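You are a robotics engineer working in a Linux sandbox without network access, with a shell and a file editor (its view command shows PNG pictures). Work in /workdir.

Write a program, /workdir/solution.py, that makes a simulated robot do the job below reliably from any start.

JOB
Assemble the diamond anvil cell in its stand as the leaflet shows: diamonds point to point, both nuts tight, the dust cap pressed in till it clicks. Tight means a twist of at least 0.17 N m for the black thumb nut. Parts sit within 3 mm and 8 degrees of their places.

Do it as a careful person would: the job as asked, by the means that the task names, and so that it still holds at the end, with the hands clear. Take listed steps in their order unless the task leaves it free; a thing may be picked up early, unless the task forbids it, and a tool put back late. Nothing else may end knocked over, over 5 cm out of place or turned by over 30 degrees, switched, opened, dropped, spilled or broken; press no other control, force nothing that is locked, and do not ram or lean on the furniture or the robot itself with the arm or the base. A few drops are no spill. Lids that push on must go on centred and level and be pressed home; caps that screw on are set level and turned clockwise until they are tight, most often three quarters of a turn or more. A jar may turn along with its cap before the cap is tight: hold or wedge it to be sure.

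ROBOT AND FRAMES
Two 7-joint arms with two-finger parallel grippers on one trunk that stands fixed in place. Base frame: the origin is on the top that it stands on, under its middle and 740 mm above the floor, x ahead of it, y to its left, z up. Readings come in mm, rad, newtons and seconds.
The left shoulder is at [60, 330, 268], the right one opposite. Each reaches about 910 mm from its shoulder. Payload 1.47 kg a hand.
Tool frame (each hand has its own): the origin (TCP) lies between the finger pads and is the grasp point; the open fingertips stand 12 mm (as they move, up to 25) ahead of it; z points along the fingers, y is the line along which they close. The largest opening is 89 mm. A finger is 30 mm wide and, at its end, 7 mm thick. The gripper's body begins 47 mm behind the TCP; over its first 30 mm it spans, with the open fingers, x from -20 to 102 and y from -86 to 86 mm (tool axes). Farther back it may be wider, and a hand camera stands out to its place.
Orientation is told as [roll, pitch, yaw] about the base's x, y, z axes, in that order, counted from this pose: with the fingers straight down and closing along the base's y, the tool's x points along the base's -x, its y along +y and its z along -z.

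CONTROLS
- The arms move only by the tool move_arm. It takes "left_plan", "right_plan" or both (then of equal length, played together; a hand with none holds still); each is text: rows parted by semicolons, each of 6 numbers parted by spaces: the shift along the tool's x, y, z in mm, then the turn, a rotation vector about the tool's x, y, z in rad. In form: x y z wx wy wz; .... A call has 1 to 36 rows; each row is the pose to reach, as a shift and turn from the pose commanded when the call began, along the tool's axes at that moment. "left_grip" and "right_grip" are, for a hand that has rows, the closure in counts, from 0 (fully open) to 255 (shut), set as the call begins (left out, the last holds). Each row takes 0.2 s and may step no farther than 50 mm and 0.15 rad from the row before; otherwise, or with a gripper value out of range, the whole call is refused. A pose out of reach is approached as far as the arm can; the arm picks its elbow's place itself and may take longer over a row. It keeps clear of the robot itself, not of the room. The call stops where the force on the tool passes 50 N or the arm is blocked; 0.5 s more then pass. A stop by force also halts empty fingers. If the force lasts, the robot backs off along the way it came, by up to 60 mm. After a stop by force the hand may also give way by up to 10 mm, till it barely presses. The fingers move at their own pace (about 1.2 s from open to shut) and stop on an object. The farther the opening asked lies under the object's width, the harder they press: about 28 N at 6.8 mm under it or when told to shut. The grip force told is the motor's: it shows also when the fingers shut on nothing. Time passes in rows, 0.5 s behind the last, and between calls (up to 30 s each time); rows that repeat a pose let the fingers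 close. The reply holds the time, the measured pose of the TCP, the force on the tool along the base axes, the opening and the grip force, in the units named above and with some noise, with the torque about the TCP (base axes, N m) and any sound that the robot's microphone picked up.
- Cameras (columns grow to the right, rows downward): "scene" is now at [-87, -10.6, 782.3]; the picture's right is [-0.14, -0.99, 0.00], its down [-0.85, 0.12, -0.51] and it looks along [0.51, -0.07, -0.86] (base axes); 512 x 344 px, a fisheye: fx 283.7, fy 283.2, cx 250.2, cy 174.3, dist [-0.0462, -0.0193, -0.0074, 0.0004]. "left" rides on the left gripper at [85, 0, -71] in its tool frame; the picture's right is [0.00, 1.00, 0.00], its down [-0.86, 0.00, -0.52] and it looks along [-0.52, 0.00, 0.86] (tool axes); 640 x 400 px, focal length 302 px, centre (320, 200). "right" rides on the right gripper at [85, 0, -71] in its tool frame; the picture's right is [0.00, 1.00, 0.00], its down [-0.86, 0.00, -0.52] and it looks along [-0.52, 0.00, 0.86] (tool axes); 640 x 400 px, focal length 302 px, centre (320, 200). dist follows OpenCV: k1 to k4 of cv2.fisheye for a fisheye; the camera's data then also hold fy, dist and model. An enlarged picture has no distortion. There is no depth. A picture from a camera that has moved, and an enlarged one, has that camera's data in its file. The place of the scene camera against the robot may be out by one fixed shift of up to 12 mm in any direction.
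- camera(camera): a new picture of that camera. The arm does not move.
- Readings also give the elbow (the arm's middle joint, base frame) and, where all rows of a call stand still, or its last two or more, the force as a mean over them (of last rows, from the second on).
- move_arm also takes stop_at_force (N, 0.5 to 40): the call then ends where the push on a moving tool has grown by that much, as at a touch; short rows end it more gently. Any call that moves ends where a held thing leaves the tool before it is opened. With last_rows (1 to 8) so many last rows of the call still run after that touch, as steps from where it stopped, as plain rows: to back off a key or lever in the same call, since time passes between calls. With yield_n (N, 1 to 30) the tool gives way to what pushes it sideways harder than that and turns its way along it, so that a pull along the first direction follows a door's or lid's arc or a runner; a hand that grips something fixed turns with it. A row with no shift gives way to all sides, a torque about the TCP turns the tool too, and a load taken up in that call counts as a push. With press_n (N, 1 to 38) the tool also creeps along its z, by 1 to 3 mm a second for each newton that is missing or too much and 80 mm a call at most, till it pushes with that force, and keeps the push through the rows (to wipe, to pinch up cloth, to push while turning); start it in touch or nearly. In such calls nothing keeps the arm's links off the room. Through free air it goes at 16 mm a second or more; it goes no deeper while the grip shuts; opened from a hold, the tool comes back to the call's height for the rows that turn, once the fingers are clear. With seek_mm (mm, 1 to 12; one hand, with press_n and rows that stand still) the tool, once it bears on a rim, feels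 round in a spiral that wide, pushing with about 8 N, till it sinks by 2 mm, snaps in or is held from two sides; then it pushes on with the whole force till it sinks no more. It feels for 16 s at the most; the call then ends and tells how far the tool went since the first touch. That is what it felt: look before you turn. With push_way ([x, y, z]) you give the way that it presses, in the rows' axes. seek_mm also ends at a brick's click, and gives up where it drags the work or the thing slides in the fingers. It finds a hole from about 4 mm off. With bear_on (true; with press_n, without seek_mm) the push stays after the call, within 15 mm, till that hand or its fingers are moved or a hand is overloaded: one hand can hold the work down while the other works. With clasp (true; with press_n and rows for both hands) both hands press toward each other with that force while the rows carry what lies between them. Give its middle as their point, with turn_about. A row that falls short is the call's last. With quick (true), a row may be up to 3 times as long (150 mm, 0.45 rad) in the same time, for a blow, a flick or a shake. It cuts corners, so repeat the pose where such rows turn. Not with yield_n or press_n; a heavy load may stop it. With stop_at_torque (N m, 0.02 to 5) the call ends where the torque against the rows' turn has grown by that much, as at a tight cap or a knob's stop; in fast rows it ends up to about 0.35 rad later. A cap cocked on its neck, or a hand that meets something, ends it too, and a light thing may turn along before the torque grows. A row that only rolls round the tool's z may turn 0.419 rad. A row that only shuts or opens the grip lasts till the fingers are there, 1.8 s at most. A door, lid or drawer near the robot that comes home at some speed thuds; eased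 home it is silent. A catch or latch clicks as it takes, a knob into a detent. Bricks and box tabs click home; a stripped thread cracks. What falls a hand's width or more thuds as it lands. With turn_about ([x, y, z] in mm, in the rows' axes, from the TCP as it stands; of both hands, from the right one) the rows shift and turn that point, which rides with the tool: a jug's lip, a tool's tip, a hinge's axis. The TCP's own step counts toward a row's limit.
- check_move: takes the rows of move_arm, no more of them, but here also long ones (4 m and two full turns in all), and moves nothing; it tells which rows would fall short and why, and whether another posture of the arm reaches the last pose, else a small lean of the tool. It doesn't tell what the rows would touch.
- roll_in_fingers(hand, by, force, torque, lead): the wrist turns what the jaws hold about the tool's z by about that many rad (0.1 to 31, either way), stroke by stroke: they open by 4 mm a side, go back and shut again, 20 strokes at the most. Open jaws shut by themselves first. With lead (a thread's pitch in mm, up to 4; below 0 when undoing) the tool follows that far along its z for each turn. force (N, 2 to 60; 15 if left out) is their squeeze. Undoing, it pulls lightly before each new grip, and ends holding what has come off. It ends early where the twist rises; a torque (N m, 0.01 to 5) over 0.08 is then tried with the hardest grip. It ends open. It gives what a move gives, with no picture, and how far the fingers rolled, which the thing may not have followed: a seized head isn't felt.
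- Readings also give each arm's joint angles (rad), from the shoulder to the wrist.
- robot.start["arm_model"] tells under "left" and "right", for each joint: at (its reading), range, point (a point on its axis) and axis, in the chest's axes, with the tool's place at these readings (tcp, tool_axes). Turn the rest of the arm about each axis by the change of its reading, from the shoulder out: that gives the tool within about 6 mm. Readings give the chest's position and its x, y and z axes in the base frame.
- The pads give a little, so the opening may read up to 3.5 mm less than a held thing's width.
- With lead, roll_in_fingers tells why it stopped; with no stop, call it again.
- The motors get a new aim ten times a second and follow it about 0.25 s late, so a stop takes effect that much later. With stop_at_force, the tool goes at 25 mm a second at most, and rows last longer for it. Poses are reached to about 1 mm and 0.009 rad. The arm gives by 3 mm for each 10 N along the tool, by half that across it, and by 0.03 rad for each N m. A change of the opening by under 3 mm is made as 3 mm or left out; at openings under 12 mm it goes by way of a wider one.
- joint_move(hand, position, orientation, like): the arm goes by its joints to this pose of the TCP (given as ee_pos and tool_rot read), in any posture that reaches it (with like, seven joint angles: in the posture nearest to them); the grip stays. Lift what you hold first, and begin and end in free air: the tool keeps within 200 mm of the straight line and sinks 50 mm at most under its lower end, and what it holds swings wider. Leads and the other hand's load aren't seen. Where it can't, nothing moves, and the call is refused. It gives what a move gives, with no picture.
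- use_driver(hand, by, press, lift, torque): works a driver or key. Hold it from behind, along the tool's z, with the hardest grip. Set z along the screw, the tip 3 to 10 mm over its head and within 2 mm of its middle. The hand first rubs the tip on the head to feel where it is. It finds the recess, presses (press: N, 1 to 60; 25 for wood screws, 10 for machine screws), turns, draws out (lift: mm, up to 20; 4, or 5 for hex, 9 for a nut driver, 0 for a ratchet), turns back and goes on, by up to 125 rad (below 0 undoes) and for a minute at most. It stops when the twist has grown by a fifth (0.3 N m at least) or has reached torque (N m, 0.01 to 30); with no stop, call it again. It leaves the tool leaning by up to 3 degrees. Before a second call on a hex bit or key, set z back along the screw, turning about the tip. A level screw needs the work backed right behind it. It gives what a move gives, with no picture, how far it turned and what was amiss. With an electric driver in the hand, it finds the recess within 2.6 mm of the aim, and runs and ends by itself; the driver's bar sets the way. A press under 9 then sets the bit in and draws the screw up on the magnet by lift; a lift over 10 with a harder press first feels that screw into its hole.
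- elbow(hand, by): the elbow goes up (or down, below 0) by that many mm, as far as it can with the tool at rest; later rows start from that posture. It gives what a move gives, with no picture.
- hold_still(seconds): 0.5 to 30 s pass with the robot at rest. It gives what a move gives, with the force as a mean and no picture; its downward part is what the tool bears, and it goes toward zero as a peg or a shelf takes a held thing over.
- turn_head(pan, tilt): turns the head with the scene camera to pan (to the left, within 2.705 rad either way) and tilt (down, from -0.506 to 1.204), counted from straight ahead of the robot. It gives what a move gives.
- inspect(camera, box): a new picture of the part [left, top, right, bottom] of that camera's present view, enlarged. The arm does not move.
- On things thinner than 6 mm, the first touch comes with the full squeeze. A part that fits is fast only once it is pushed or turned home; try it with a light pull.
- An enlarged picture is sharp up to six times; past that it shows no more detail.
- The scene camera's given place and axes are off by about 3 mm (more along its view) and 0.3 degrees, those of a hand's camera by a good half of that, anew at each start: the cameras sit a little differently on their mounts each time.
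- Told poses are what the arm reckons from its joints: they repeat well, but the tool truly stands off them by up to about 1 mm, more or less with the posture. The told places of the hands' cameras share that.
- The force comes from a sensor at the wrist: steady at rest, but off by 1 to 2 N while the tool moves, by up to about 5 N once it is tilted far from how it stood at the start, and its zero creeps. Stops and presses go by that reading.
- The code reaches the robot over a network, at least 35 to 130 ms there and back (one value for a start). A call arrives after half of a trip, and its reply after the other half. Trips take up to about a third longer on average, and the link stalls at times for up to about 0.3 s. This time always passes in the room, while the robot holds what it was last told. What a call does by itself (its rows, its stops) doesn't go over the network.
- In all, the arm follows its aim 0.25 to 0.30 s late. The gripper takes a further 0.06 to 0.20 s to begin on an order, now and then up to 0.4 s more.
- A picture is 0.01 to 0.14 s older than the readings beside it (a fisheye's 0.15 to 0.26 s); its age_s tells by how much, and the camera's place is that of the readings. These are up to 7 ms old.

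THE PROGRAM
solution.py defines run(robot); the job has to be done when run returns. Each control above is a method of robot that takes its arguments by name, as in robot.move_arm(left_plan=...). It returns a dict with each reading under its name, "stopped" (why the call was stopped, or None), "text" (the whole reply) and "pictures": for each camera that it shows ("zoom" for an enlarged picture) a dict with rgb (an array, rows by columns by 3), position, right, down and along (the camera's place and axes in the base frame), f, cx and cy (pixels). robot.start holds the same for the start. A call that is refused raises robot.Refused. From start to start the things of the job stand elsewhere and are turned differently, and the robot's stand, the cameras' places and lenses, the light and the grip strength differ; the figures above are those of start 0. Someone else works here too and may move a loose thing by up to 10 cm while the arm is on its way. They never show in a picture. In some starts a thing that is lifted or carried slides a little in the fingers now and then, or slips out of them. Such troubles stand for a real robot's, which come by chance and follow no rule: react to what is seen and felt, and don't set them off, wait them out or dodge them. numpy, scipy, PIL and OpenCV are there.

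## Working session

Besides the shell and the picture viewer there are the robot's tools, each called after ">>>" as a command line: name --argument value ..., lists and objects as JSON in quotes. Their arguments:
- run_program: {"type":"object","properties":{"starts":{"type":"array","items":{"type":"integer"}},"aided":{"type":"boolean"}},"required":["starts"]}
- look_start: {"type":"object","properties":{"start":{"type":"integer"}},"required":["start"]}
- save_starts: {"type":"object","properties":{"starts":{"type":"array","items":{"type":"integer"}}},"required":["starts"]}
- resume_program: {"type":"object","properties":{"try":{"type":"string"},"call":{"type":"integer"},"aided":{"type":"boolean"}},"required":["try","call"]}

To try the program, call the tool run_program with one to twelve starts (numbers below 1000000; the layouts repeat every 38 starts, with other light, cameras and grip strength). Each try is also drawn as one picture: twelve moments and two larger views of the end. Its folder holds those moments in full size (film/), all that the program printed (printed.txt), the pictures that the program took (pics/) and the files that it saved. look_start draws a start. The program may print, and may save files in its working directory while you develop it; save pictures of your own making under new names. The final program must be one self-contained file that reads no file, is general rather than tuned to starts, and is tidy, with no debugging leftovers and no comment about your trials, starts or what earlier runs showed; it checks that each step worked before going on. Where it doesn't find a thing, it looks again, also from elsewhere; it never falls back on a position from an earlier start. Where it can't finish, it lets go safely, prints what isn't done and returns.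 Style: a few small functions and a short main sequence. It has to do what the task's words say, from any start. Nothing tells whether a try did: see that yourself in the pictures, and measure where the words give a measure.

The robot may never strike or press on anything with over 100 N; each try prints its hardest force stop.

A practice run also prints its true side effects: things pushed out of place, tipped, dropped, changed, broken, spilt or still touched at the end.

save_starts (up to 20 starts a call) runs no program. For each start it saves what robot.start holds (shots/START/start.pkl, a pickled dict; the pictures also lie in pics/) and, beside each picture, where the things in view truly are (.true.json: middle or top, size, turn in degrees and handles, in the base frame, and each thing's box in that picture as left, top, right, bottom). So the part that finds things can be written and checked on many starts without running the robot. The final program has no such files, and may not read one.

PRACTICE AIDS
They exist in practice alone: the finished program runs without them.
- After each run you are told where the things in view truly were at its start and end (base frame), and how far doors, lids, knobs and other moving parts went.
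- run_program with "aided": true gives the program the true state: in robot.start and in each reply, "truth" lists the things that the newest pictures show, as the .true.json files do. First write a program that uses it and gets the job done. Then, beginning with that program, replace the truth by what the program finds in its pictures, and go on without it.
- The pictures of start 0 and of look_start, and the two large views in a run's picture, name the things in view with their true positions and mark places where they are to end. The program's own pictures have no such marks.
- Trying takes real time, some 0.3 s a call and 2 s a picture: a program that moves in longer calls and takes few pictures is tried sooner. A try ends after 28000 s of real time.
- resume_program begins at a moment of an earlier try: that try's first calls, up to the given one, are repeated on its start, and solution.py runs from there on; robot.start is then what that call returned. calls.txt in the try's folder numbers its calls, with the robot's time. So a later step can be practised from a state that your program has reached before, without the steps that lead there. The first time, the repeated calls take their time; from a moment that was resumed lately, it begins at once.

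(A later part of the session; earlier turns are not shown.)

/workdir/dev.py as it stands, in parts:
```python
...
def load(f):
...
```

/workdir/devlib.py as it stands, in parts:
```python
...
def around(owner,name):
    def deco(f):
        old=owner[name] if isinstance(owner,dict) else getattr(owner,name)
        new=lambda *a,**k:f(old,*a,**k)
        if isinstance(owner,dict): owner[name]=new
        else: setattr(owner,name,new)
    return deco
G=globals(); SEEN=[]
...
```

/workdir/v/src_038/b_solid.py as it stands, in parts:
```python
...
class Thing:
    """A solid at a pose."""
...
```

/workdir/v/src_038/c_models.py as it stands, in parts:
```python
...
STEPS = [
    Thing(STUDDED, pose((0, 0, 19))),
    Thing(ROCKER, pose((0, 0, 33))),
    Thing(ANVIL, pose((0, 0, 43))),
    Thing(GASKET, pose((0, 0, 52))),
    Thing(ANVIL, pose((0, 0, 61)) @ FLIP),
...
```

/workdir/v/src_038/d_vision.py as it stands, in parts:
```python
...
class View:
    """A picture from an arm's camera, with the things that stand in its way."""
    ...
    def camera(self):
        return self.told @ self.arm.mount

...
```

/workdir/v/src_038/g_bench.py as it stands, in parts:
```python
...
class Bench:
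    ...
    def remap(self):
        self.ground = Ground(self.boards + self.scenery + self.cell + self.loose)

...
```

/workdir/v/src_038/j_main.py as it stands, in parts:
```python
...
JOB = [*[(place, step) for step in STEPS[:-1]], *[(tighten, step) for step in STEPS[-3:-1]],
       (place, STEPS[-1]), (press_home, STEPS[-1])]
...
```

>>> run_program --starts '[40,46,93,97,41,42,44,47,48,50,52,53]' --aided true

```text
start 40: the program ran to its end; ended at 1440 s after 635 calls; force stops 0; side effects: none; picture: runs/038_start40/film.png
truly, at the start (base frame, mm): blue loading stand middle [203.0, -51.0, 13.0], turned 19.0 degrees; studded platen middle [275.0, 156.0, 46.0], turned -88.0 degrees; drilled platen middle [177.0, 176.0, 12.0], turned 41.0 degrees; copper gasket ring middle [156.0, -210.0, 15.0], turned 3.0 degrees; blue spring stack middle [363.0, -294.0, 5.0], turned 154.0 degrees; guide pin middle [312.0, -241.0, 38.0], turned 84.0 degrees; black thumb nut middle [349.0, -369.0, 8.0], turned -84.0 degrees; black thumb nut middle [281.0, -338.0, 16.0], turned 98.0 degrees; sponge middle [433.0, -604.0, 126.0]; lint-free cloth middle [241.0, -583.0, 111.0], its own corners [[329.0, -656.0, 111.0], [314.0, -499.0, 112.0], [157.0, -512.0, 113.0], [172.0, -668.0, 111.0]], 100% lying open; anvil cell leaflet middle [520.0, -81.0, 133.0], turned -89.0 degrees; sponge middle [543.0, -614.0, 126.0]; lint-free cloth middle [221.0, -781.0, 111.0], its own corners [[300.0, -865.0, 114.0], [304.0, -707.0, 111.0], [147.0, -701.0, 112.0], [143.0, -858.0, 111.0]], 100% lying open; service report middle [463.0, -808.0, 110.0], its own corners [[359.0, -732.0, 110.0], [358.0, -880.0, 110.0], [568.0, -883.0, 110.0], [569.0, -735.0, 111.0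]], 100% lying open; platen board middle [293.0, 118.0, 4.0], turned -94.0 degrees; anvil board middle [246.0, -259.0, 11.0], turned -96.0 degrees
truly, at the end (base frame, mm): blue loading stand middle [203.0, -51.0, 13.0], turned 19.0 degrees; brass rocker middle [204.0, -51.0, 33.0], turned 33.0 degrees; studded platen middle [204.0, -51.0, 57.0], turned 19.0 degrees; drilled platen middle [204.0, -51.0, 71.0], turned -162.0 degrees; guide pin middle [214.0, -30.0, 52.0], turned -176.0 degrees; blue spring stack middle [236.0, -40.0, 82.0], turned -149.0 degrees; guide pin middle [194.0, -72.0, 52.0], turned -147.0 degrees; blue spring stack middle [172.0, -62.0, 82.0], turned 100.0 degrees; black thumb nut middle [172.0, -62.0, 94.0], turned -20.0 degrees; black thumb nut middle [236.0, -40.0, 94.0], turned -9.0 degrees; red dust cap middle [204.0, -51.0, 81.0], turned 102.0 degrees; lint-free cloth middle [241.0, -583.0, 111.0], its own corners [[329.0, -656.0, 111.0], [314.0, -499.0, 112.0], [157.0, -512.0, 113.0], [172.0, -668.0, 111.0]], 100% lying open; sponge middle [433.0, -604.0, 126.0]; blue lab t-shirt middle [493.0, 333.0, 48.0], its own corners (two of the hem, then the upper outer ends) [[495.0, 428.0, 8.0], [511.0, 321.0, 6.0], [372.0, 426.0, 16.0], [560.0, 396.0, 5.0]], the middle of its top edge [450.0, 226.0, 8.0], 12% lying open; laundry basket middle [470.0, 327.0, 45.0], turned 174.0 degrees; sponge middle [543.0, -614.0, 126.0]

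start 46: the program ran to its end; ended at 1582 s after 710 calls; force stops 0; side effects: none; picture: runs/038_start46/film.png
truly, at the start (base frame, mm): blue loading stand middle [307.0, -45.0, 13.0], turned -176.0 degrees; diamond anvil middle [287.0, -167.0, 8.0], turned 173.0 degrees; studded platen middle [366.0, 147.0, 46.0], turned 147.0 degrees; drilled platen middle [212.0, 129.0, 14.0], turned -150.0 degrees; diamond anvil middle [279.0, -254.0, 18.0], turned 84.0 degrees; copper gasket ring middle [188.0, -213.0, 15.0], turned 64.0 degrees; guide pin middle [339.0, -212.0, 38.0], turned 84.0 degrees; blue spring stack middle [366.0, -388.0, 7.0], turned -115.0 degrees; guide pin middle [335.0, -260.0, 38.0], turned 84.0 degrees; blue spring stack middle [319.0, -171.0, 5.0], turned -161.0 degrees; black thumb nut middle [351.0, -296.0, 16.0], turned 82.0 degrees; black thumb nut middle [325.0, -355.0, 16.0], turned 84.0 degrees; anvil cell leaflet middle [537.0, -116.0, 133.0], turned -88.0 degrees; sponge middle [455.0, -622.0, 126.0]; lint-free cloth middle [263.0, -601.0, 111.0], its own corners [[351.0, -674.0, 111.0], [336.0, -518.0, 112.0], [179.0, -530.0, 113.0], [194.0, -687.0, 111.0]], 100% lying open; sponge middle [565.0, -633.0, 126.0]
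truly, at the end (base frame, mm): blue loading stand middle [307.0, -45.0, 13.0], turned -176.0 degrees; brass rocker middle [308.0, -45.0, 33.0], turned 41.0 degrees; studded platen middle [308.0, -45.0, 57.0], turned 4.0 degrees; drilled platen middle [308.0, -45.0, 71.0], turned -177.0 degrees; guide pin middle [324.0, -28.0, 52.0], turned -171.0 degrees; blue spring stack middle [274.0, -47.0, 82.0], turned -177.0 degrees; guide pin middle [293.0, -63.0, 52.0], turned -163.0 degrees; blue spring stack middle [341.0, -43.0, 82.0], turned -8.0 degrees; black thumb nut middle [342.0, -43.0, 94.0], turned 87.0 degrees; black thumb nut middle [274.0, -48.0, 94.0], turned 112.0 degrees; red dust cap middle [308.0, -45.0, 81.0], turned 10.0 degrees; lint-free cloth middle [263.0, -601.0, 111.0], its own corners [[351.0, -674.0, 111.0], [336.0, -518.0, 112.0], [179.0, -530.0, 113.0], [194.0, -687.0, 111.0]], 100% lying open; sponge middle [455.0, -622.0, 126.0]; blue lab t-shirt middle [516.0, 314.0, 48.0], its own corners (two of the hem, then the upper outer ends) [[517.0, 409.0, 8.0], [534.0, 302.0, 6.0], [395.0, 407.0, 16.0], [583.0, 377.0, 5.0]], the middle of its top edge [473.0, 207.0, 8.0], 12% lying open; laundry basket middle [493.0, 309.0, 45.0], turned 174.0 degrees; sponge middle [565.0, -633.0, 126.0]

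start 93: the program ran to its end; ended at 1601 s after 721 calls; force stops 0; side effects: none; picture: runs/038_start93/film.png
truly, at the start (base frame, mm): blue loading stand middle [374.0, -76.0, 13.0], turned -75.0 degrees; diamond anvil middle [337.0, -160.0, 8.0], turned 175.0 degrees; studded platen middle [386.0, 89.0, 46.0], turned 140.0 degrees; drilled platen middle [226.0, 173.0, 11.0], turned -76.0 degrees; diamond anvil middle [323.0, -257.0, 18.0], turned 86.0 degrees; copper gasket ring middle [263.0, -249.0, 15.0], turned 40.0 degrees; guide pin middle [382.0, -213.0, 38.0], turned 86.0 degrees; blue spring stack middle [421.0, -319.0, 7.0], turned -95.0 degrees; guide pin middle [379.0, -261.0, 38.0], turned 86.0 degrees; blue spring stack middle [428.0, -228.0, 5.0], turned 122.0 degrees; black thumb nut middle [376.0, -309.0, 16.0], turned 86.0 degrees; black thumb nut middle [389.0, -393.0, 11.0], turned -156.0 degrees; anvil cell leaflet middle [575.0, -45.0, 133.0], turned -92.0 degrees; lint-free cloth middle [318.0, -605.0, 111.0], its own corners [[408.0, -675.0, 111.0], [388.0, -519.0, 112.0], [232.0, -536.0, 113.0], [252.0, -692.0, 111.0]], 100% lying open; sponge middle [511.0, -620.0, 126.0]; anvil board middle [313.0, -280.0, 11.0], turned -94.0 degrees
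truly, at the end (base frame, mm): blue loading stand middle [375.0, -76.0, 13.0], turned -75.0 degrees; studded platen middle [375.0, -76.0, 57.0], turned 105.0 degrees; drilled platen middle [375.0, -76.0, 71.0], turned -76.0 degrees; guide pin middle [395.0, -87.0, 52.0], turned 111.0 degrees; blue spring stack middle [367.0, -42.0, 82.0], turned 154.0 degrees; guide pin middle [355.0, -64.0, 52.0], turned 120.0 degrees; blue spring stack middle [384.0, -108.0, 82.0], turned -18.0 degrees; black thumb nut middle [384.0, -109.0, 94.0], turned 70.0 degrees; black thumb nut middle [366.0, -43.0, 94.0], turned -130.0 degrees; red dust cap middle [375.0, -76.0, 81.0], turned -63.0 degrees; lint-free cloth middle [318.0, -605.0, 111.0], its own corners [[408.0, -675.0, 111.0], [388.0, -519.0, 112.0], [232.0, -536.0, 113.0], [252.0, -692.0, 111.0]], 100% lying open; sponge middle [511.0, -620.0, 126.0]; blue lab t-shirt middle [543.0, 318.0, 48.0], its own corners (two of the hem, then the upper outer ends) [[541.0, 413.0, 8.0], [561.0, 307.0, 6.0], [419.0, 407.0, 16.0], [607.0, 383.0, 5.0]], the middle of its top edge [503.0, 210.0, 8.0], 12% lying open; laundry basket middle [520.0, 312.0, 45.0], turned 176.0 degrees; platen board middle [340.0, 109.0, 4.0], turned -94.0 degrees; lint-free cloth middle [304.0, -804.0, 111.0], its own corners [[385.0, -885.0, 114.0], [385.0, -727.0, 111.0], [227.0, -726.0, 112.0], [228.0, -883.0, 111.0]], 100% lying open

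start 97: the program ran to its end; ended at 1619 s after 758 calls; force stops 0; side effects: none; picture: runs/038_start97/film.png
truly, at the start (base frame, mm): blue loading stand middle [280.0, -86.0, 13.0], turned -115.0 degrees; studded platen middle [352.0, 62.0, 46.0], turned 174.0 degrees; drilled platen middle [243.0, 121.0, 14.0], turned 112.0 degrees; copper gasket ring middle [241.0, -278.0, 15.0], turned 94.0 degrees; guide pin middle [367.0, -235.0, 38.0], turned 86.0 degrees; blue spring stack middle [397.0, -285.0, 13.0], turned -66.0 degrees; guide pin middle [363.0, -283.0, 38.0], turned 86.0 degrees; black thumb nut middle [359.0, -331.0, 16.0], turned 86.0 degrees; black thumb nut middle [406.0, -355.0, 8.0], turned -173.0 degrees; anvil cell leaflet middle [574.0, -110.0, 133.0], turned -100.0 degrees; sponge middle [492.0, -643.0, 126.0]; lint-free cloth middle [299.0, -626.0, 111.0], its own corners [[389.0, -697.0, 111.0], [370.0, -541.0, 112.0], [214.0, -557.0, 113.0], [232.0, -713.0, 111.0]], 100% lying open; sponge middle [601.0, -651.0, 126.0]; platen board middle [319.0, 93.0, 4.0], turned -88.0 degrees; anvil board middle [297.0, -302.0, 11.0], turned -94.0 degrees; blue lab t-shirt middle [532.0, 295.0, 48.0], its own corners (two of the hem, then the upper outer ends) [[531.0, 390.0, 8.0], [550.0, 283.0, 6.0], [409.0, 385.0, 16.0], [597.0, 360.0, 5.0]], the middle of its top edge [491.0, 187.0, 8.0], 12% lying open
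truly, at the end (base frame, mm): blue loading stand middle [280.0, -86.0, 13.0], turned -115.0 degrees; brass rocker middle [280.0, -86.0, 33.0], turned -11.0 degrees; studded platen middle [281.0, -85.0, 57.0], turned 65.0 degrees; drilled platen middle [281.0, -85.0, 71.0], turned 64.0 degrees; guide pin middle [272.0, -63.0, 52.0], turned 109.0 degrees; blue spring stack middle [295.0, -54.0, 82.0], turned 1.0 degrees; guide pin middle [289.0, -107.0, 52.0], turned 110.0 degrees; blue spring stack middle [266.0, -116.0, 82.0], turned 126.0 degrees; black thumb nut middle [295.0, -55.0, 94.0], turned 89.0 degrees; black thumb nut middle [266.0, -116.0, 94.0], turned -130.0 degrees; red dust cap middle [281.0, -85.0, 81.0], turned -79.0 degrees; lint-free cloth middle [299.0, -626.0, 111.0], its own corners [[389.0, -697.0, 111.0], [370.0, -541.0, 112.0], [214.0, -557.0, 113.0], [232.0, -713.0, 111.0]], 100% lying open; sponge middle [492.0, -643.0, 126.0]; blue lab t-shirt middle [532.0, 295.0, 48.0], its own corners (two of the hem, then the upper outer ends) [[531.0, 390.0, 8.0], [550.0, 283.0, 6.0], [409.0, 385.0, 16.0], [597.0, 360.0, 5.0]], the middle of its top edge [491.0, 187.0, 8.0], 12% lying open; laundry basket middle [509.0, 289.0, 45.0], turned 176.0 degrees; platen board middle [319.0, 93.0, 4.0], turned -88.0 degrees

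start 41: the program ran to its end; ended at 1362 s after 616 calls; force stops 0; side effects: none; picture: runs/038_start41/film.png
truly, at the start (base frame, mm): blue loading stand middle [352.0, -5.0, 13.0], turned -103.0 degrees; diamond anvil middle [324.0, -119.0, 8.0], turned 49.0 degrees; studded platen middle [301.0, 171.0, 46.0], turned 70.0 degrees; drilled platen middle [188.0, 115.0, 14.0], turned 151.0 degrees; diamond anvil middle [312.0, -207.0, 18.0], turned 91.0 degrees; copper gasket ring middle [279.0, -231.0, 15.0], turned 87.0 degrees; guide pin middle [367.0, -158.0, 38.0], turned 91.0 degrees; blue spring stack middle [412.0, -288.0, 9.0], turned -82.0 degrees; guide pin middle [368.0, -206.0, 38.0], turned 91.0 degrees; blue spring stack middle [416.0, -324.0, 5.0], turned 1.0 degrees; black thumb nut middle [371.0, -121.0, 10.0], turned 2.0 degrees; anvil cell leaflet middle [587.0, 17.0, 133.0], turned -89.0 degrees; sponge middle [530.0, -552.0, 126.0]; platen board middle [285.0, 165.0, 4.0], turned -83.0 degrees; anvil board middle [305.0, -231.0, 11.0], turned -89.0 degrees; lint-free cloth middle [337.0, -554.0, 111.0], its own corners [[433.0, -616.0, 111.0], [399.0, -462.0, 112.0], [245.0, -493.0, 113.0], [279.0, -646.0, 111.0]], 100% lying open
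truly, at the end (base frame, mm): blue loading stand middle [352.0, -5.0, 13.0], turned -103.0 degrees; studded platen middle [353.0, -4.0, 57.0], turned 77.0 degrees; drilled platen middle [353.0, -4.0, 71.0], turned 76.0 degrees; guide pin middle [341.0, 16.0, 52.0], turned 109.0 degrees; blue spring stack middle [361.0, 29.0, 82.0], turned 118.0 degrees; guide pin middle [365.0, -24.0, 52.0], turned 121.0 degrees; blue spring stack middle [344.0, -37.0, 82.0], turned 40.0 degrees; black thumb nut middle [360.0, 29.0, 94.0], turned 145.0 degrees; black thumb nut middle [345.0, -38.0, 94.0], turned -94.0 degrees; red dust cap middle [353.0, -4.0, 81.0], turned 76.0 degrees; lint-free cloth middle [337.0, -554.0, 111.0], its own corners [[433.0, -616.0, 111.0], [399.0, -462.0, 112.0], [245.0, -493.0, 113.0], [279.0, -646.0, 111.0]], 100% lying open; blue lab t-shirt middle [481.0, 386.0, 48.0], its own corners (two of the hem, then the upper outer ends) [[472.0, 479.0, 8.0], [501.0, 375.0, 6.0], [350.0, 463.0, 16.0], [540.0, 456.0, 5.0]], the middle of its top edge [451.0, 274.0, 8.0], 12% lying open; sponge middle [530.0, -552.0, 126.0]; laundry basket middle [459.0, 377.0, 45.0], turned -179.0 degrees; platen board middle [285.0, 165.0, 4.0], turned -83.0 degrees; lint-free cloth middle [340.0, -753.0, 111.0], its own corners [[428.0, -827.0, 114.0], [414.0, -670.0, 111.0], [257.0, -682.0, 112.0], [271.0, -838.0, 111.0]], 100% lying open

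start 42: the program ran to its end; ended at 1331 s after 579 calls; force stops 0; side effects: none; picture: runs/038_start42/film.png
truly, at the start (base frame, mm): blue loading stand middle [263.0, -98.0, 13.0], turned 2.0 degrees; studded platen middle [334.0, 72.0, 46.0], turned -59.0 degrees; drilled platen middle [188.0, 37.0, 14.0], turned 77.0 degrees; copper gasket ring middle [235.0, -233.0, 15.0], turned -156.0 degrees; black thumb nut middle [374.0, -278.0, 9.0], turned 139.0 degrees; black thumb nut middle [366.0, -200.0, 16.0], turned -121.0 degrees; anvil cell leaflet middle [535.0, -41.0, 133.0], turned -91.0 degrees; sponge middle [473.0, -619.0, 126.0]; sponge middle [583.0, -623.0, 126.0]; lint-free cloth middle [280.0, -611.0, 111.0], its own corners [[373.0, -678.0, 111.0], [347.0, -523.0, 112.0], [192.0, -546.0, 113.0], [217.0, -701.0, 111.0]], 100% lying open; platen board middle [281.0, 98.0, 4.0], turned -94.0 degrees; service report middle [516.0, -821.0, 110.0], its own corners [[408.0, -753.0, 110.0], [416.0, -900.0, 110.0], [625.0, -889.0, 110.0], [617.0, -741.0, 111.0]], 100% lying open; anvil board middle [264.0, -287.0, 11.0], turned -92.0 degrees; blue lab t-shirt middle [472.0, 319.0, 48.0], its own corners (two of the hem, then the upper outer ends) [[467.0, 414.0, 8.0], [491.0, 308.0, 6.0], [345.0, 404.0, 16.0], [534.0, 387.0, 5.0]], the middle of its top edge [436.0, 210.0, 8.0], 12% lying open; laundry basket middle [449.0, 312.0, 45.0], turned 178.0 degrees; lint-free cloth middle [273.0, -811.0, 111.0], its own corners [[357.0, -888.0, 114.0], [351.0, -731.0, 111.0], [194.0, -735.0, 112.0], [200.0, -892.0, 111.0]], 100% lying open
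truly, at the end (base frame, mm): blue loading stand middle [263.0, -98.0, 13.0], turned 2.0 degrees; brass rocker middle [263.0, -97.0, 33.0], turned -133.0 degrees; diamond anvil middle [263.0, -97.0, 44.0], turned -54.0 degrees; studded platen middle [263.0, -97.0, 57.0], turned 2.0 degrees; drilled platen middle [264.0, -97.0, 71.0], turned -179.0 degrees; copper gasket ring middle [263.0, -97.0, 52.0], turned -166.0 degrees; guide pin middle [279.0, -80.0, 52.0], turned -163.0 degrees; blue spring stack middle [297.0, -96.0, 82.0], turned 146.0 degrees; guide pin middle [247.0, -114.0, 52.0], turned 46.0 degrees; blue spring stack middle [229.0, -98.0, 82.0], turned 55.0 degrees; black thumb nut middle [229.0, -98.0, 94.0], turned -157.0 degrees; black thumb nut middle [297.0, -96.0, 94.0], turned -155.0 degrees; red dust cap middle [264.0, -97.0, 81.0], turned 12.0 degrees; lint-free cloth middle [280.0, -611.0, 111.0], its own corners [[373.0, -678.0, 111.0], [347.0, -523.0, 112.0], [192.0, -546.0, 113.0], [217.0, -701.0, 111.0]], 100% lying open; sponge middle [473.0, -619.0, 126.0]; blue lab t-shirt middle [472.0, 319.0, 48.0], its own corners (two of the hem, then the upper outer ends) [[467.0, 414.0, 8.0], [491.0, 308.0, 6.0], [345.0, 404.0, 16.0], [534.0, 387.0, 5.0]], the middle of its top edge [436.0, 210.0, 8.0], 12% lying open

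start 44: the program ran to its end; ended at 1427 s after 642 calls; force stops 0; side effects: none; picture: runs/038_start44/film.png
truly, at the start (base frame, mm): blue loading stand middle [275.0, -48.0, 13.0], turned 38.0 degrees; brass rocker middle [287.0, -170.0, 14.0], turned -31.0 degrees; diamond anvil middle [307.0, -207.0, 16.0], turned 142.0 degrees; studded platen middle [346.0, 142.0, 46.0], turned 100.0 degrees; drilled platen middle [270.0, 152.0, 14.0], turned 117.0 degrees; diamond anvil middle [357.0, -237.0, 18.0], turned 97.0 degrees; copper gasket ring middle [269.0, -278.0, 15.0], turned -126.0 degrees; guide pin middle [406.0, -182.0, 38.0], turned 97.0 degrees; blue spring stack middle [464.0, -264.0, 7.0], turned -68.0 degrees; guide pin middle [412.0, -230.0, 38.0], turned 97.0 degrees; blue spring stack middle [396.0, -136.0, 5.0], turned 78.0 degrees; black thumb nut middle [381.0, -342.0, 16.0], turned 34.0 degrees; black thumb nut middle [457.0, -340.0, 16.0], turned 178.0 degrees; red dust cap middle [280.0, -336.0, 17.0], turned 177.0 degrees; anvil cell leaflet middle [615.0, -30.0, 133.0], turned -86.0 degrees; anvil board middle [352.0, -262.0, 11.0], turned -83.0 degrees
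truly, at the end (base frame, mm): blue loading stand middle [275.0, -48.0, 13.0], turned 38.0 degrees; brass rocker middle [276.0, -48.0, 33.0], turned -25.0 degrees; studded platen middle [276.0, -48.0, 57.0], turned 38.0 degrees; drilled platen middle [276.0, -47.0, 71.0], turned 37.0 degrees; guide pin middle [279.0, -24.0, 52.0], turned 83.0 degrees; blue spring stack middle [249.0, -68.0, 82.0], turned 162.0 degrees; guide pin middle [273.0, -71.0, 52.0], turned -126.0 degrees; blue spring stack middle [303.0, -28.0, 82.0], turned 10.0 degrees; black thumb nut middle [303.0, -27.0, 94.0], turned 59.0 degrees; black thumb nut middle [249.0, -69.0, 94.0], turned -160.0 degrees; red dust cap middle [276.0, -47.0, 81.0], turned -144.0 degrees; lint-free cloth middle [387.0, -574.0, 111.0], its own corners [[486.0, -633.0, 111.0], [447.0, -481.0, 112.0], [294.0, -517.0, 113.0], [333.0, -669.0, 111.0]], 100% lying open; blue lab t-shirt middle [497.0, 369.0, 48.0], its own corners (two of the hem, then the upper outer ends) [[484.0, 463.0, 8.0], [517.0, 360.0, 6.0], [364.0, 442.0, 16.0], [553.0, 442.0, 5.0]], the middle of its top edge [471.0, 257.0, 8.0], 12% lying open; laundry basket middle [475.0, 360.0, 45.0], turned -177.0 degrees; sponge middle [581.0, -566.0, 126.0]; platen board middle [289.0, 133.0, 4.0], turned -80.0 degrees

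start 47: the program ran to its end; ended at 1333 s after 582 calls; force stops 0; side effects: none; picture: runs/038_start47/film.png
truly, at the start (base frame, mm): blue loading stand middle [342.0, -96.0, 13.0], turned 50.0 degrees; studded platen middle [199.0, 151.0, 46.0], turned 11.0 degrees; drilled platen middle [204.0, 21.0, 13.0], turned -4.0 degrees; copper gasket ring middle [271.0, -240.0, 15.0], turned 162.0 degrees; guide pin middle [331.0, -250.0, 38.0], turned 84.0 degrees; blue spring stack middle [361.0, -429.0, 5.0], turned -101.0 degrees; guide pin middle [326.0, -297.0, 38.0], turned 84.0 degrees; black thumb nut middle [361.0, -285.0, 16.0], turned -78.0 degrees; black thumb nut middle [283.0, -353.0, 16.0], turned 37.0 degrees; sponge middle [445.0, -661.0, 126.0]; sponge middle [555.0, -672.0, 126.0]; lint-free cloth middle [253.0, -639.0, 111.0], its own corners [[341.0, -712.0, 111.0], [326.0, -556.0, 112.0], [170.0, -568.0, 113.0], [184.0, -724.0, 111.0]], 100% lying open; anvil cell leaflet middle [539.0, -109.0, 133.0], turned -95.0 degrees; anvil board middle [260.0, -315.0, 11.0], turned -96.0 degrees; platen board middle [293.0, 83.0, 4.0], turned -94.0 degrees; lint-free cloth middle [233.0, -837.0, 111.0], its own corners [[311.0, -921.0, 114.0], [316.0, -764.0, 111.0], [159.0, -757.0, 112.0], [154.0, -914.0, 111.0]], 100% lying open
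truly, at the end (base frame, mm): blue loading stand middle [341.0, -94.0, 13.0], turned 48.0 degrees; studded platen middle [341.0, -93.0, 57.0], turned -132.0 degrees; drilled platen middle [341.0, -93.0, 71.0], turned 47.0 degrees; guide pin middle [340.0, -70.0, 52.0], turned 102.0 degrees; blue spring stack middle [317.0, -118.0, 82.0], turned -80.0 degrees; guide pin middle [342.0, -117.0, 52.0], turned 96.0 degrees; blue spring stack middle [364.0, -69.0, 82.0], turned 51.0 degrees; black thumb nut middle [363.0, -68.0, 94.0], turned -123.0 degrees; black thumb nut middle [318.0, -119.0, 94.0], turned 74.0 degrees; red dust cap middle [341.0, -93.0, 81.0], turned -98.0 degrees; lint-free cloth middle [253.0, -639.0, 111.0], its own corners [[341.0, -712.0, 111.0], [326.0, -556.0, 112.0], [170.0, -568.0, 113.0], [184.0, -724.0, 111.0]], 100% lying open; sponge middle [445.0, -661.0, 126.0]; blue lab t-shirt middle [510.0, 276.0, 48.0], its own corners (two of the hem, then the upper outer ends) [[512.0, 370.0, 8.0], [528.0, 263.0, 6.0], [390.0, 369.0, 16.0], [577.0, 339.0, 5.0]], the middle of its top edge [466.0, 169.0, 8.0], 12% lying open; laundry basket middle [487.0, 270.0, 45.0], turned 174.0 degrees; sponge middle [555.0, -672.0, 126.0]; platen board middle [293.0, 83.0, 4.0], turned -94.0 degrees

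start 48: the program ran to its end; ended at 1331 s after 578 calls; force stops 0; side effects: none; picture: runs/038_start48/film.png
truly, at the start (base frame, mm): blue loading stand middle [262.0, -57.0, 13.0], turned 115.0 degrees; brass rocker middle [221.0, -223.0, 14.0], turned 89.0 degrees; studded platen middle [361.0, 97.0, 46.0], turned -170.0 degrees; drilled platen middle [216.0, 209.0, 13.0], turned -67.0 degrees; diamond anvil middle [307.0, -237.0, 18.0], turned 89.0 degrees; copper gasket ring middle [189.0, -280.0, 11.0], turned -132.0 degrees; guide pin middle [363.0, -189.0, 38.0], turned 89.0 degrees; blue spring stack middle [348.0, -293.0, 13.0], turned 54.0 degrees; guide pin middle [363.0, -237.0, 38.0], turned 89.0 degrees; blue spring stack middle [307.0, -320.0, 13.0], turned 50.0 degrees; black thumb nut middle [406.0, -354.0, 9.0], turned -27.0 degrees; black thumb nut middle [393.0, -301.0, 16.0], turned 37.0 degrees; anvil cell leaflet middle [584.0, -38.0, 133.0], turned -94.0 degrees; lint-free cloth middle [321.0, -584.0, 111.0], its own corners [[416.0, -649.0, 111.0], [387.0, -495.0, 112.0], [232.0, -521.0, 113.0], [261.0, -675.0, 111.0]], 100% lying open; sponge middle [515.0, -588.0, 126.0]; anvil board middle [299.0, -261.0, 11.0], turned -91.0 degrees
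truly, at the end (base frame, mm): blue loading stand middle [262.0, -56.0, 13.0], turned 115.0 degrees; studded platen middle [262.0, -56.0, 57.0], turned 115.0 degrees; drilled platen middle [263.0, -56.0, 71.0], turned -66.0 degrees; guide pin middle [284.0, -63.0, 52.0], turned 129.0 degrees; blue spring stack middle [277.0, -87.0, 82.0], turned 89.0 degrees; guide pin middle [240.0, -48.0, 52.0], turned 124.0 degrees; blue spring stack middle [249.0, -24.0, 82.0], turned 29.0 degrees; black thumb nut middle [248.0, -25.0, 94.0], turned 20.0 degrees; black thumb nut middle [276.0, -86.0, 94.0], turned 55.0 degrees; red dust cap middle [263.0, -56.0, 81.0], turned 129.0 degrees; lint-free cloth middle [321.0, -584.0, 111.0], its own corners [[416.0, -649.0, 111.0], [387.0, -495.0, 112.0], [232.0, -521.0, 113.0], [261.0, -675.0, 111.0]], 100% lying open; sponge middle [515.0, -588.0, 126.0]; blue lab t-shirt middle [493.0, 350.0, 48.0], its own corners (two of the hem, then the upper outer ends) [[486.0, 444.0, 8.0], [512.0, 340.0, 6.0], [365.0, 432.0, 16.0], [554.0, 419.0, 5.0]], the middle of its top edge [459.0, 240.0, 8.0], 12% lying open; laundry basket middle [471.0, 342.0, 45.0], turned 179.0 degrees; platen board middle [316.0, 132.0, 4.0], turned -95.0 degrees; lint-free cloth middle [319.0, -784.0, 111.0], its own corners [[405.0, -860.0, 114.0], [395.0, -703.0, 111.0], [238.0, -710.0, 112.0], [248.0, -867.0, 111.0]], 100% lying open

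start 50: the program ran to its end; ended at 1507 s after 698 calls; force stops 0; side effects: none; picture: runs/038_start50/film.png
truly, at the start (base frame, mm): blue loading stand middle [261.0, 15.0, 13.0], turned 179.0 degrees; studded platen middle [321.0, 176.0, 46.0], turned -162.0 degrees; drilled platen middle [191.0, 181.0, 14.0], turned -44.0 degrees; copper gasket ring middle [206.0, -121.0, 11.0], turned -87.0 degrees; guide pin middle [373.0, -145.0, 38.0], turned 95.0 degrees; guide pin middle [377.0, -193.0, 38.0], turned 95.0 degrees; blue spring stack middle [434.0, -304.0, 7.0], turned -91.0 degrees; black thumb nut middle [331.0, -123.0, 16.0], turned 0.0 degrees; black thumb nut middle [433.0, -251.0, 8.0], turned 53.0 degrees; anvil cell leaflet middle [544.0, 42.0, 133.0], turned -87.0 degrees; anvil board middle [316.0, -222.0, 11.0], turned -85.0 degrees; platen board middle [294.0, 177.0, 4.0], turned -82.0 degrees; sponge middle [564.0, -526.0, 126.0]; lint-free cloth middle [371.0, -542.0, 111.0], its own corners [[471.0, -597.0, 111.0], [427.0, -446.0, 112.0], [275.0, -488.0, 113.0], [319.0, -639.0, 111.0]], 100% lying open; blue lab t-shirt middle [448.0, 405.0, 48.0], its own corners (two of the hem, then the upper outer ends) [[431.0, 498.0, 8.0], [467.0, 397.0, 6.0], [311.0, 473.0, 16.0], [501.0, 480.0, 5.0]], the middle of its top edge [425.0, 292.0, 8.0], 12% lying open; laundry basket middle [426.0, 395.0, 45.0], turned -175.0 degrees
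truly, at the end (base frame, mm): blue loading stand middle [261.0, 15.0, 13.0], turned 179.0 degrees; studded platen middle [262.0, 16.0, 57.0], turned 179.0 degrees; drilled platen middle [262.0, 16.0, 71.0], turned -2.0 degrees; diamond anvil middle [261.0, 16.0, 60.0], turned 70.0 degrees; guide pin middle [279.0, 32.0, 52.0], turned 159.0 degrees; blue spring stack middle [295.0, 15.0, 82.0], turned -102.0 degrees; guide pin middle [245.0, 0.0, 52.0], turned -166.0 degrees; blue spring stack middle [227.0, 17.0, 82.0], turned 119.0 degrees; black thumb nut middle [296.0, 15.0, 94.0], turned -13.0 degrees; black thumb nut middle [228.0, 17.0, 94.0], turned 99.0 degrees; red dust cap middle [262.0, 16.0, 81.0], turned 93.0 degrees; lint-free cloth middle [371.0, -542.0, 111.0], its own corners [[471.0, -597.0, 111.0], [427.0, -446.0, 112.0], [275.0, -488.0, 113.0], [319.0, -639.0, 111.0]], 100% lying open; blue lab t-shirt middle [448.0, 405.0, 48.0], its own corners (two of the hem, then the upper outer ends) [[431.0, 498.0, 8.0], [467.0, 397.0, 6.0], [311.0, 473.0, 16.0], [501.0, 480.0, 5.0]], the middle of its top edge [425.0, 292.0, 8.0], 12% lying open; laundry basket middle [426.0, 395.0, 45.0], turned -175.0 degrees; sponge middle [564.0, -526.0, 126.0]; platen board middle [294.0, 177.0, 4.0], turned -82.0 degrees

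start 52: the program ran to its end; ended at 1359 s after 617 calls; force stops 0; side effects: none; picture: runs/038_start52/film.png
truly, at the start (base frame, mm): blue loading stand middle [288.0, -163.0, 13.0], turned -10.0 degrees; studded platen middle [363.0, 34.0, 46.0], turned -141.0 degrees; drilled platen middle [197.0, -27.0, 13.0], turned 47.0 degrees; copper gasket ring middle [178.0, -231.0, 11.0], turned -5.0 degrees; guide pin middle [342.0, -282.0, 38.0], turned 84.0 degrees; blue spring stack middle [385.0, -253.0, 9.0], turned -84.0 degrees; guide pin middle [337.0, -330.0, 38.0], turned 84.0 degrees; blue spring stack middle [360.0, -430.0, 13.0], turned 78.0 degrees; black thumb nut middle [333.0, -378.0, 16.0], turned 84.0 degrees; black thumb nut middle [435.0, -446.0, 8.0], turned 3.0 degrees; sponge middle [459.0, -692.0, 126.0]; anvil cell leaflet middle [562.0, -180.0, 133.0], turned -97.0 degrees; platen board middle [308.0, 27.0, 4.0], turned -99.0 degrees; lint-free cloth middle [266.0, -672.0, 111.0], its own corners [[355.0, -745.0, 111.0], [339.0, -588.0, 112.0], [183.0, -601.0, 113.0], [198.0, -758.0, 111.0]], 100% lying open; sponge middle [568.0, -703.0, 126.0]; anvil board middle [271.0, -348.0, 11.0], turned -96.0 degrees
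truly, at the end (base frame, mm): blue loading stand middle [288.0, -163.0, 13.0], turned -10.0 degrees; brass rocker middle [289.0, -162.0, 33.0], turned -115.0 degrees; studded platen middle [289.0, -163.0, 57.0], turned 170.0 degrees; drilled platen middle [289.0, -163.0, 71.0], turned -11.0 degrees; copper gasket ring middle [289.0, -162.0, 52.0], turned -124.0 degrees; guide pin middle [308.0, -150.0, 52.0], turned 35.0 degrees; blue spring stack middle [323.0, -169.0, 82.0], turned 25.0 degrees; guide pin middle [270.0, -176.0, 52.0], turned 64.0 degrees; blue spring stack middle [256.0, -156.0, 82.0], turned -142.0 degrees; black thumb nut middle [322.0, -169.0, 94.0], turned 81.0 degrees; black thumb nut middle [255.0, -157.0, 94.0], turned 54.0 degrees; red dust cap middle [289.0, -163.0, 81.0], turned 128.0 degrees; lint-free cloth middle [266.0, -672.0, 111.0], its own corners [[355.0, -745.0, 111.0], [339.0, -588.0, 112.0], [183.0, -601.0, 113.0], [198.0, -758.0, 111.0]], 100% lying open; sponge middle [459.0, -692.0, 126.0]; blue lab t-shirt middle [517.0, 245.0, 48.0], its own corners (two of the hem, then the upper outer ends) [[518.0, 339.0, 8.0], [535.0, 232.0, 6.0], [396.0, 337.0, 16.0], [583.0, 308.0, 5.0]], the middle of its top edge [474.0, 137.0, 8.0], 12% lying open; laundry basket middle [494.0, 239.0, 45.0], turned 174.0 degrees

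start 53: the program ran to its end; ended at 1322 s after 576 calls; force stops 0; side effects: none; picture: runs/038_start53/film.png
truly, at the start (base frame, mm): blue loading stand middle [310.0, -52.0, 13.0], turned -6.0 degrees; studded platen middle [382.0, 119.0, 46.0], turned 92.0 degrees; drilled platen middle [268.0, 191.0, 13.0], turned 65.0 degrees; diamond anvil middle [314.0, -231.0, 18.0], turned 90.0 degrees; copper gasket ring middle [232.0, -248.0, 15.0], turned -126.0 degrees; guide pin middle [371.0, -184.0, 38.0], turned 90.0 degrees; blue spring stack middle [401.0, -279.0, 13.0], turned -1.0 degrees; guide pin middle [370.0, -232.0, 38.0], turned 90.0 degrees; blue spring stack middle [340.0, -335.0, 13.0], turned -94.0 degrees; black thumb nut middle [352.0, -293.0, 16.0], turned -24.0 degrees; black thumb nut middle [378.0, -353.0, 16.0], turned 35.0 degrees; anvil cell leaflet middle [591.0, -81.0, 133.0], turned -94.0 degrees; sponge middle [480.0, -601.0, 126.0]; lint-free cloth middle [287.0, -581.0, 111.0], its own corners [[376.0, -654.0, 111.0], [359.0, -497.0, 112.0], [203.0, -511.0, 113.0], [219.0, -667.0, 111.0]], 100% lying open; sponge middle [589.0, -611.0, 126.0]; platen board middle [324.0, 117.0, 4.0], turned -88.0 degrees
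truly, at the end (base frame, mm): blue loading stand middle [310.0, -52.0, 13.0], turned -6.0 degrees; studded platen middle [310.0, -51.0, 57.0], turned 174.0 degrees; drilled platen middle [311.0, -51.0, 71.0], turned -7.0 degrees; guide pin middle [329.0, -37.0, 52.0], turned -171.0 degrees; blue spring stack middle [345.0, -55.0, 82.0], turned 78.0 degrees; guide pin middle [293.0, -66.0, 52.0], turned -170.0 degrees; blue spring stack middle [277.0, -47.0, 82.0], turned 27.0 degrees; black thumb nut middle [344.0, -55.0, 94.0], turned -42.0 degrees; black thumb nut middle [277.0, -48.0, 94.0], turned -3.0 degrees; red dust cap middle [311.0, -51.0, 81.0], turned 158.0 degrees; lint-free cloth middle [287.0, -581.0, 111.0], its own corners [[376.0, -654.0, 111.0], [359.0, -497.0, 112.0], [203.0, -511.0, 113.0], [219.0, -667.0, 111.0]], 100% lying open; sponge middle [480.0, -601.0, 126.0]; blue lab t-shirt middle [535.0, 336.0, 48.0], its own corners (two of the hem, then the upper outer ends) [[536.0, 430.0, 8.0], [553.0, 324.0, 6.0], [413.0, 428.0, 16.0], [601.0, 399.0, 5.0]], the middle of its top edge [492.0, 229.0, 8.0], 12% lying open; laundry basket middle [512.0, 330.0, 45.0], turned 175.0 degrees; sponge middle [589.0, -611.0, 126.0]; platen board middle [324.0, 117.0, 4.0], turned -88.0 degrees
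```

```bash
cd /workdir && ./sm 038; for d in runs/038_*; do echo "$d: $(grep -c 'torque asked' $d/log.txt) tight, $(grep -c snap $d/log.txt) snap, leant $(grep -c 'leant' $d/log.txt), thud $(grep -c thud $d/log.txt) | $(grep '^!!' $d/log.txt | sed -E 's/stopped in row.*left the tool.*/slip/; s/!! //' | tr '\n' ';' | cut -c1-260)"; done
```

```text
038_start40: 2 2 2 2 2 2 2 2 2 2 2 2 2 3 1 1  | 0 undone | end t 1439.7 real 2326 cpu 152
038_start41: 2 2 2 2 2 2 2 2 2 2 2 3 2 2 1 1  | 0 undone | end t 1362.2 real 2163 cpu 164
038_start42: 2 2 2 2 2 2 2 2 2 2 2 2 2 2 1 1  | 0 undone | end t 1330.7 real 2117 cpu 161
038_start44: 2 2 2 2 2 2 2 2 2 4 2 2 2 2 1 1  | 0 undone | end t 1426.8 real 2179 cpu 156
038_start46: 2 2 3 2 2 2 2 2 2 3 2 2 2 5 1 1  | 0 undone | end t 1581.6 real 2353 cpu 172
038_start47: 2 2 2 2 2 2 2 2 2 2 2 2 2 2 1 1  | 0 undone | end t 1332.8 real 2093 cpu 148
038_start48: 2 2 2 2 2 2 2 2 2 2 2 2 2 2 1 1  | 0 undone | end t 1330.6 real 2080 cpu 153
038_start50: 2 1 1 2 2 2 2 2 2 2 2 3 2 2 2 3 1 1  | 0 undone | end t 1506.7 real 2230 cpu 169
038_start52: 2 3 2 2 2 2 2 2 2 2 2 2 2 2 1 1  | 0 undone | end t 1358.9 real 2124 cpu 157
038_start53: 2 2 2 2 2 2 2 2 2 2 2 2 2 2 1 1  | 0 undone | end t 1321.8 real 2067 cpu 147
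038_start93: 2 2 4 2 2 2 2 2 2 3 2 3 2 4 1 1  | 0 undone | end t 1601.3 real 2320 cpu 177
038_start97: 2 3 1 2 3 2 2 2 2 2 2 2 2 2 2 3 1 1  | 0 undone | end t 1618.6 real 2334 cpu 171
runs/038_start40: 2 tight, 1 snap, leant 0, thud 0 | 
runs/038_start41: 3 tight, 1 snap, leant 0, thud 0 | 
runs/038_start42: 3 tight, 1 snap, leant 0, thud 0 | 
runs/038_start44: 3 tight, 1 snap, leant 0, thud 0 | spring stack: it is not in sight;
runs/038_start46: 3 tight, 1 snap, leant 0, thud 0 | 
runs/038_start47: 3 tight, 1 snap, leant 0, thud 0 | 
runs/038_start48: 3 tight, 1 snap, leant 0, thud 0 | 
runs/038_start50: 3 tight, 1 snap, leant 0, thud 0 | brass rocker: the fingers did not close on it;dust cap: the right arm slip;
runs/038_start52: 3 tight, 1 snap, leant 0, thud 0 | 
runs/038_start53: 3 tight, 1 snap, leant 0, thud 0 | 
runs/038_start93: 3 tight, 1 snap, leant 0, thud 0 | 
runs/038_start97: 3 tight, 1 snap, leant 0, thud 0 | brass rocker: the fingers did not close on it;
```

View /workdir/runs/038_start40/film.png

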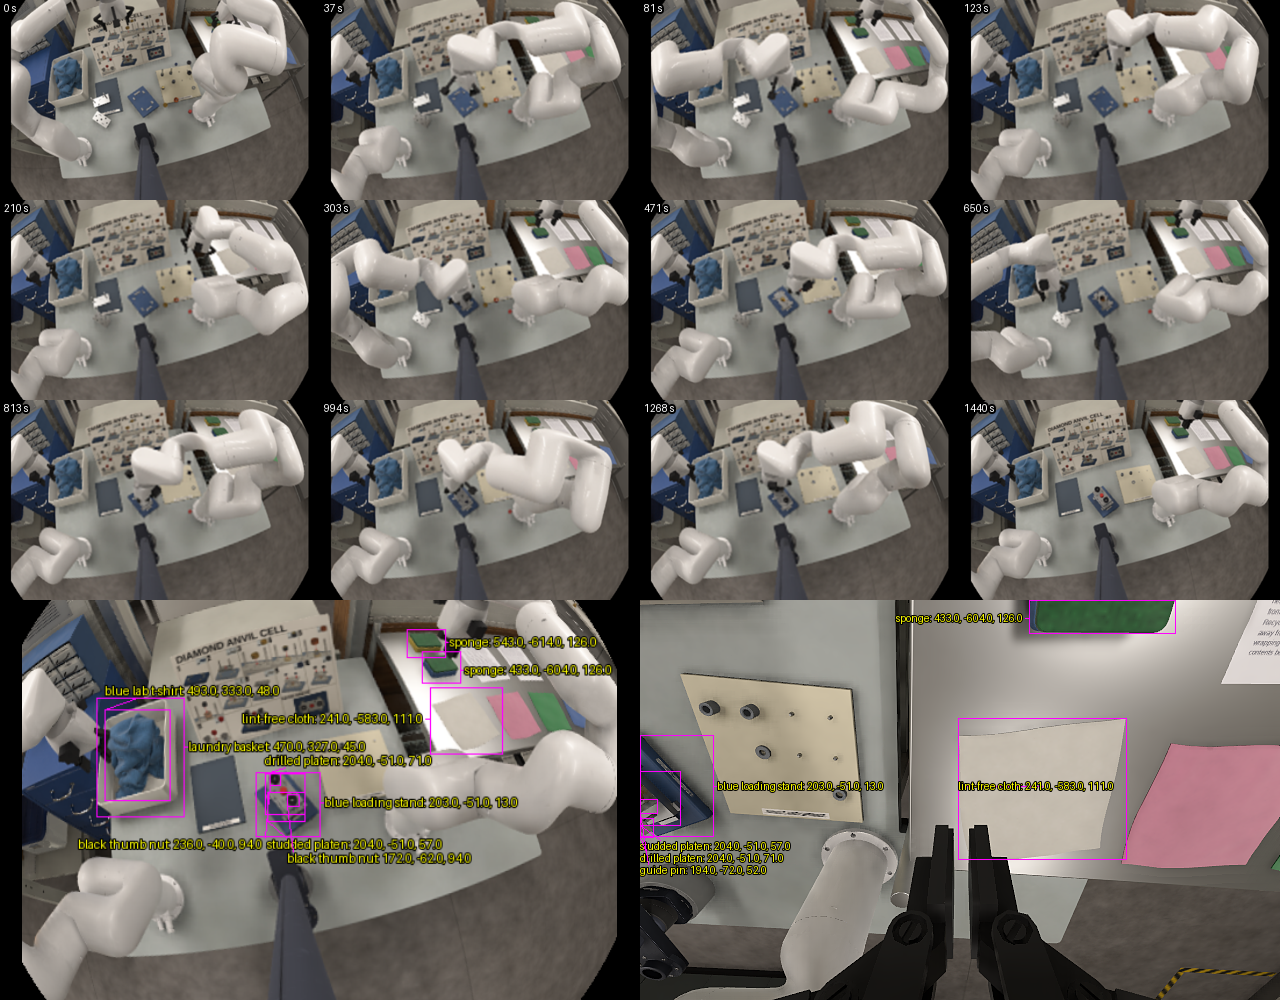

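```bash
cd /workdir && cat res.py; grep -n "tight\|roll_in" runs/038_start40/log.txt | cut -c1-330; grep -n "tight\|roll_in" runs/038_start41/log.txt | cut -c1-330 | tail -6
```

```text
STATE='/workdir/runs/017_start17/state_0514.pkl'
@around(Bench,'__init__')
def _(old,bench,robot):
    r=robot.camera(camera='left'); r['pictures'].update(robot.camera(camera='right')['pictures']); robot.start={**robot.hold_still(seconds=0.5),'pictures':r['pictures']}
    old(bench,robot); d=pickle.load(open(STATE,'rb')); un=lambda l:[Thing(G[n],T) for n,T in l]
    bench.boards,bench.scenery,bench.loose,bench.done,bench.stand=un(d['boards']),un(d['scenery']),un(d['loose']),STEPS[:d['done']],d['stand']
    for a,(m,w) in zip(bench.arms,d['arms']): a.mount,a.white=m,w
    bench.surveys=1; bench.remap()
FIRST=[1]
@around(G,'survey')
def _(old,bench):
    if FIRST: FIRST.clear()
    else: old(bench)
179:      #480 roll_in_fingers {'hand': 'right', 'by': 31, 'lead': 1, 'torque': 0.25} [235.6, -40.5, 121.3] F [0.4, -0.5, 0.3] w 37.7 {'fingers rolled': 19.373, 'strokes': 7}
180:      #481 roll_in_fingers {'hand': 'right', 'by': 18.95443037379547, 'lead': 1, 'torque': 0.25} [235.4, -40.7, 118.6] F [0.1, -0.9, 0.7] w 37.7 {'fingers rolled': 15.708, 'strokes': 6}
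181:      #482 roll_in_fingers {'hand': 'right', 'by': 3.246430373795471, 'lead': 1, 'torque': 0.25} [235.9, -40.7, 117.7] F [0.3, -0.8, 0.3] w 37.7 {'fingers rolled': 3.246, 'strokes': 3}
195:      #512 roll_in_fingers {'hand': 'right', 'by': 31, 'lead': 1, 'torque': 0.25} [170.5, -63.0, 121.3] F [0.1, -0.3, 0.8] w 37.9 {'fingers rolled': 19.199, 'strokes': 7}
196:      #513 roll_in_fingers {'hand': 'right', 'by': 19.12843037379547, 'lead': 1, 'torque': 0.25} [171.8, -63.0, 119.4] F [0.0, -0.2, 0.7] w 37.7 {'fingers rolled': 15.708, 'strokes': 6}
197:      #514 roll_in_fingers {'hand': 'right', 'by': 3.4204303737954707, 'lead': 1, 'torque': 0.25} [172.5, -62.4, 118.6] F [0.1, -0.6, 0.9] w 37.7 {'fingers rolled': 3.421, 'strokes': 3}
200:== step tighten NUT call 523 t 1231.2 real 2068 cpu 140
204:      #535 roll_in_fingers {'hand': 'right', 'by': 15.707963267948966, 'lead': 1, 'torque': 0.25} [236.1, -40.4, 116.2] F [0.1, -0.4, 1.0] w 37.7 {'stopped': 'the twist at the wrist rose to the torque asked for', 'fingers rolled': 1.868, 'strokes': 3}
205:== step tighten NUT call 537 t 1270.5 real 2121 cpu 141
209:      #550 roll_in_fingers {'hand': 'right', 'by': 15.707963267948966, 'lead': 1, 'torque': 0.25} [171.7, -62.3, 116.8] F [-0.2, -0.6, 1.1] w 37.7 {'stopped': 'the twist at the wrist rose to the torque asked for', 'fingers rolled': 0.017, 'strokes': 2}
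200:      #531 roll_in_fingers {'hand': 'right', 'by': 20.001430373795472, 'lead': 1, 'torque': 0.25} [344.9, -38.2, 119.9] F [-0.7, 0.4, 0.2] w 37.6 {'fingers rolled': 15.708, 'strokes': 6}
201:      #532 roll_in_fingers {'hand': 'right', 'by': 4.293430373795472, 'lead': 1, 'torque': 0.25} [344.2, -38.4, 119.5] F [-0.6, 0.3, 0.1] w 37.6 {'stopped': 'the twist at the wrist rose to the torque asked for', 'fingers rolled': 3.194, 'strokes': 4}
204:== step tighten NUT call 541 t 1216.1 real 1996 cpu 154
208:      #553 roll_in_fingers {'hand': 'right', 'by': 15.707963267948966, 'lead': 1, 'torque': 0.25} [360.6, 28.5, 116.1] F [-0.6, 0.3, 0.0] w 37.6 {'stopped': 'the twist at the wrist rose to the torque asked for', 'fingers rolled': 0.035, 'strokes': 2}
209:== step tighten NUT call 555 t 1249.0 real 2036 cpu 156
213:      #568 roll_in_fingers {'hand': 'right', 'by': 15.707963267948966, 'lead': 1, 'torque': 0.25} [343.6, -38.1, 116.8] F [-0.7, 0.6, -0.1] w 37.6 {'stopped': 'the twist at the wrist rose to the torque asked for', 'fingers rolled': 0.017, 'strokes': 2}
```

```bash
cd /workdir && cat > res2.py <<'E'

@around(Bench,'__init__')
def _(old,bench,robot):
    r=robot.camera(camera='left'); r['pictures'].update(robot.camera(camera='right')['pictures']); robot.start={**robot.hold_still(seconds=0.5),'pictures':r['pictures']}
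    old(bench,robot); d=pickle.load(open('/workdir/runs/%s/state_%04d.pkl'%(RUN,CALL),'rb')); un=lambda l:[Thing(G[n],T) for n,T in l]
    bench.boards,bench.scenery,bench.loose,bench.done,bench.stand=un(d['boards']),un(d['scenery']),un(d['loose']),[STEPS[k] for k in d['dones']],d['stand']
    for a,(m,w) in zip(bench.arms,d['arms']): a.mount,a.white=m,w
    for i,w in enumerate(pickle.load(open('/workdir/runs/%s/k_001_over.pkl'%RUN,'rb'))['views']):
        v=View.__new__(View); v.f,v.middle,v.told,v.arm,v.blockers=w['f'],w['middle'],w['told'],bench.arms[i//3],[]
        v.rgb=cv2.imdecode(w['png'],1).astype(np.float32); v.clear=cv2.imdecode(w['clear'],0); bench.first_views.append(v)
    bench.surveys=1; bench.remap()
del JOB[UPTO:]
E
echo "RUN,CALL,UPTO='036_start40',194,3" > rs.py; ./mk.sh devlib.py rs.py res2.py; sed -n 1,40p src/d_vision.py
```

```text
# ---------------------------------------------------------------- seeing

class View:
    """A picture from an arm's camera, with the things that stand in its way."""

    def __init__(self, picture, arm):
        self.rgb, self.arm = picture["rgb"].astype(np.float32), arm
        self.f, self.middle = picture["f"], np.array([picture["cx"], picture["cy"]]) - 0.5
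        self.told = pose(picture["position"])
        self.told[:3, :3] = Rotation.from_matrix(np.transpose([picture[k] for k in ("right", "down", "along")])).as_matrix()
        self.blockers = []
        self.clear = np.pad(np.ones(np.subtract(self.rgb.shape[:2], 8), np.uint8), 4)

    @property
    def camera(self):
        return self.told @ self.arm.mount

    def project(self, points):
        p = apply(inv(self.camera), points)
        return self.middle + self.f * p[..., :2] / np.maximum(p[..., 2:], 1)

    def rays(self, pixels):
        return unit(np.c_[(pixels - self.middle) / self.f, np.ones(len(pixels))] @ self.camera[:3, :3].T)

    def sample(self, pixels, image=None):
        flat = pixels.reshape(len(pixels), -1, 2).astype(np.float32)
        found = cv2.remap(self.rgb if image is None else image, flat, None, cv2.INTER_LINEAR,
                          borderMode=cv2.BORDER_REPLICATE)
        return found.reshape(*pixels.shape[:-1], *found.shape[2:])

    def outline(self, points):
        """The pixels that the hull of these points takes up."""
        hull = cv2.convexHull(self.project(points).clip(-3e4, 3e4).round().astype(np.int32))
        return cv2.fillConvexPoly(np.zeros_like(self.clear), hull, 1) > 0

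    def without(self, things, grown=3):
        """The same view with these things masked out."""
        view = copy.copy(self)
        for piece in [p for thing in things for p in thing.pieces(grown)]:
```

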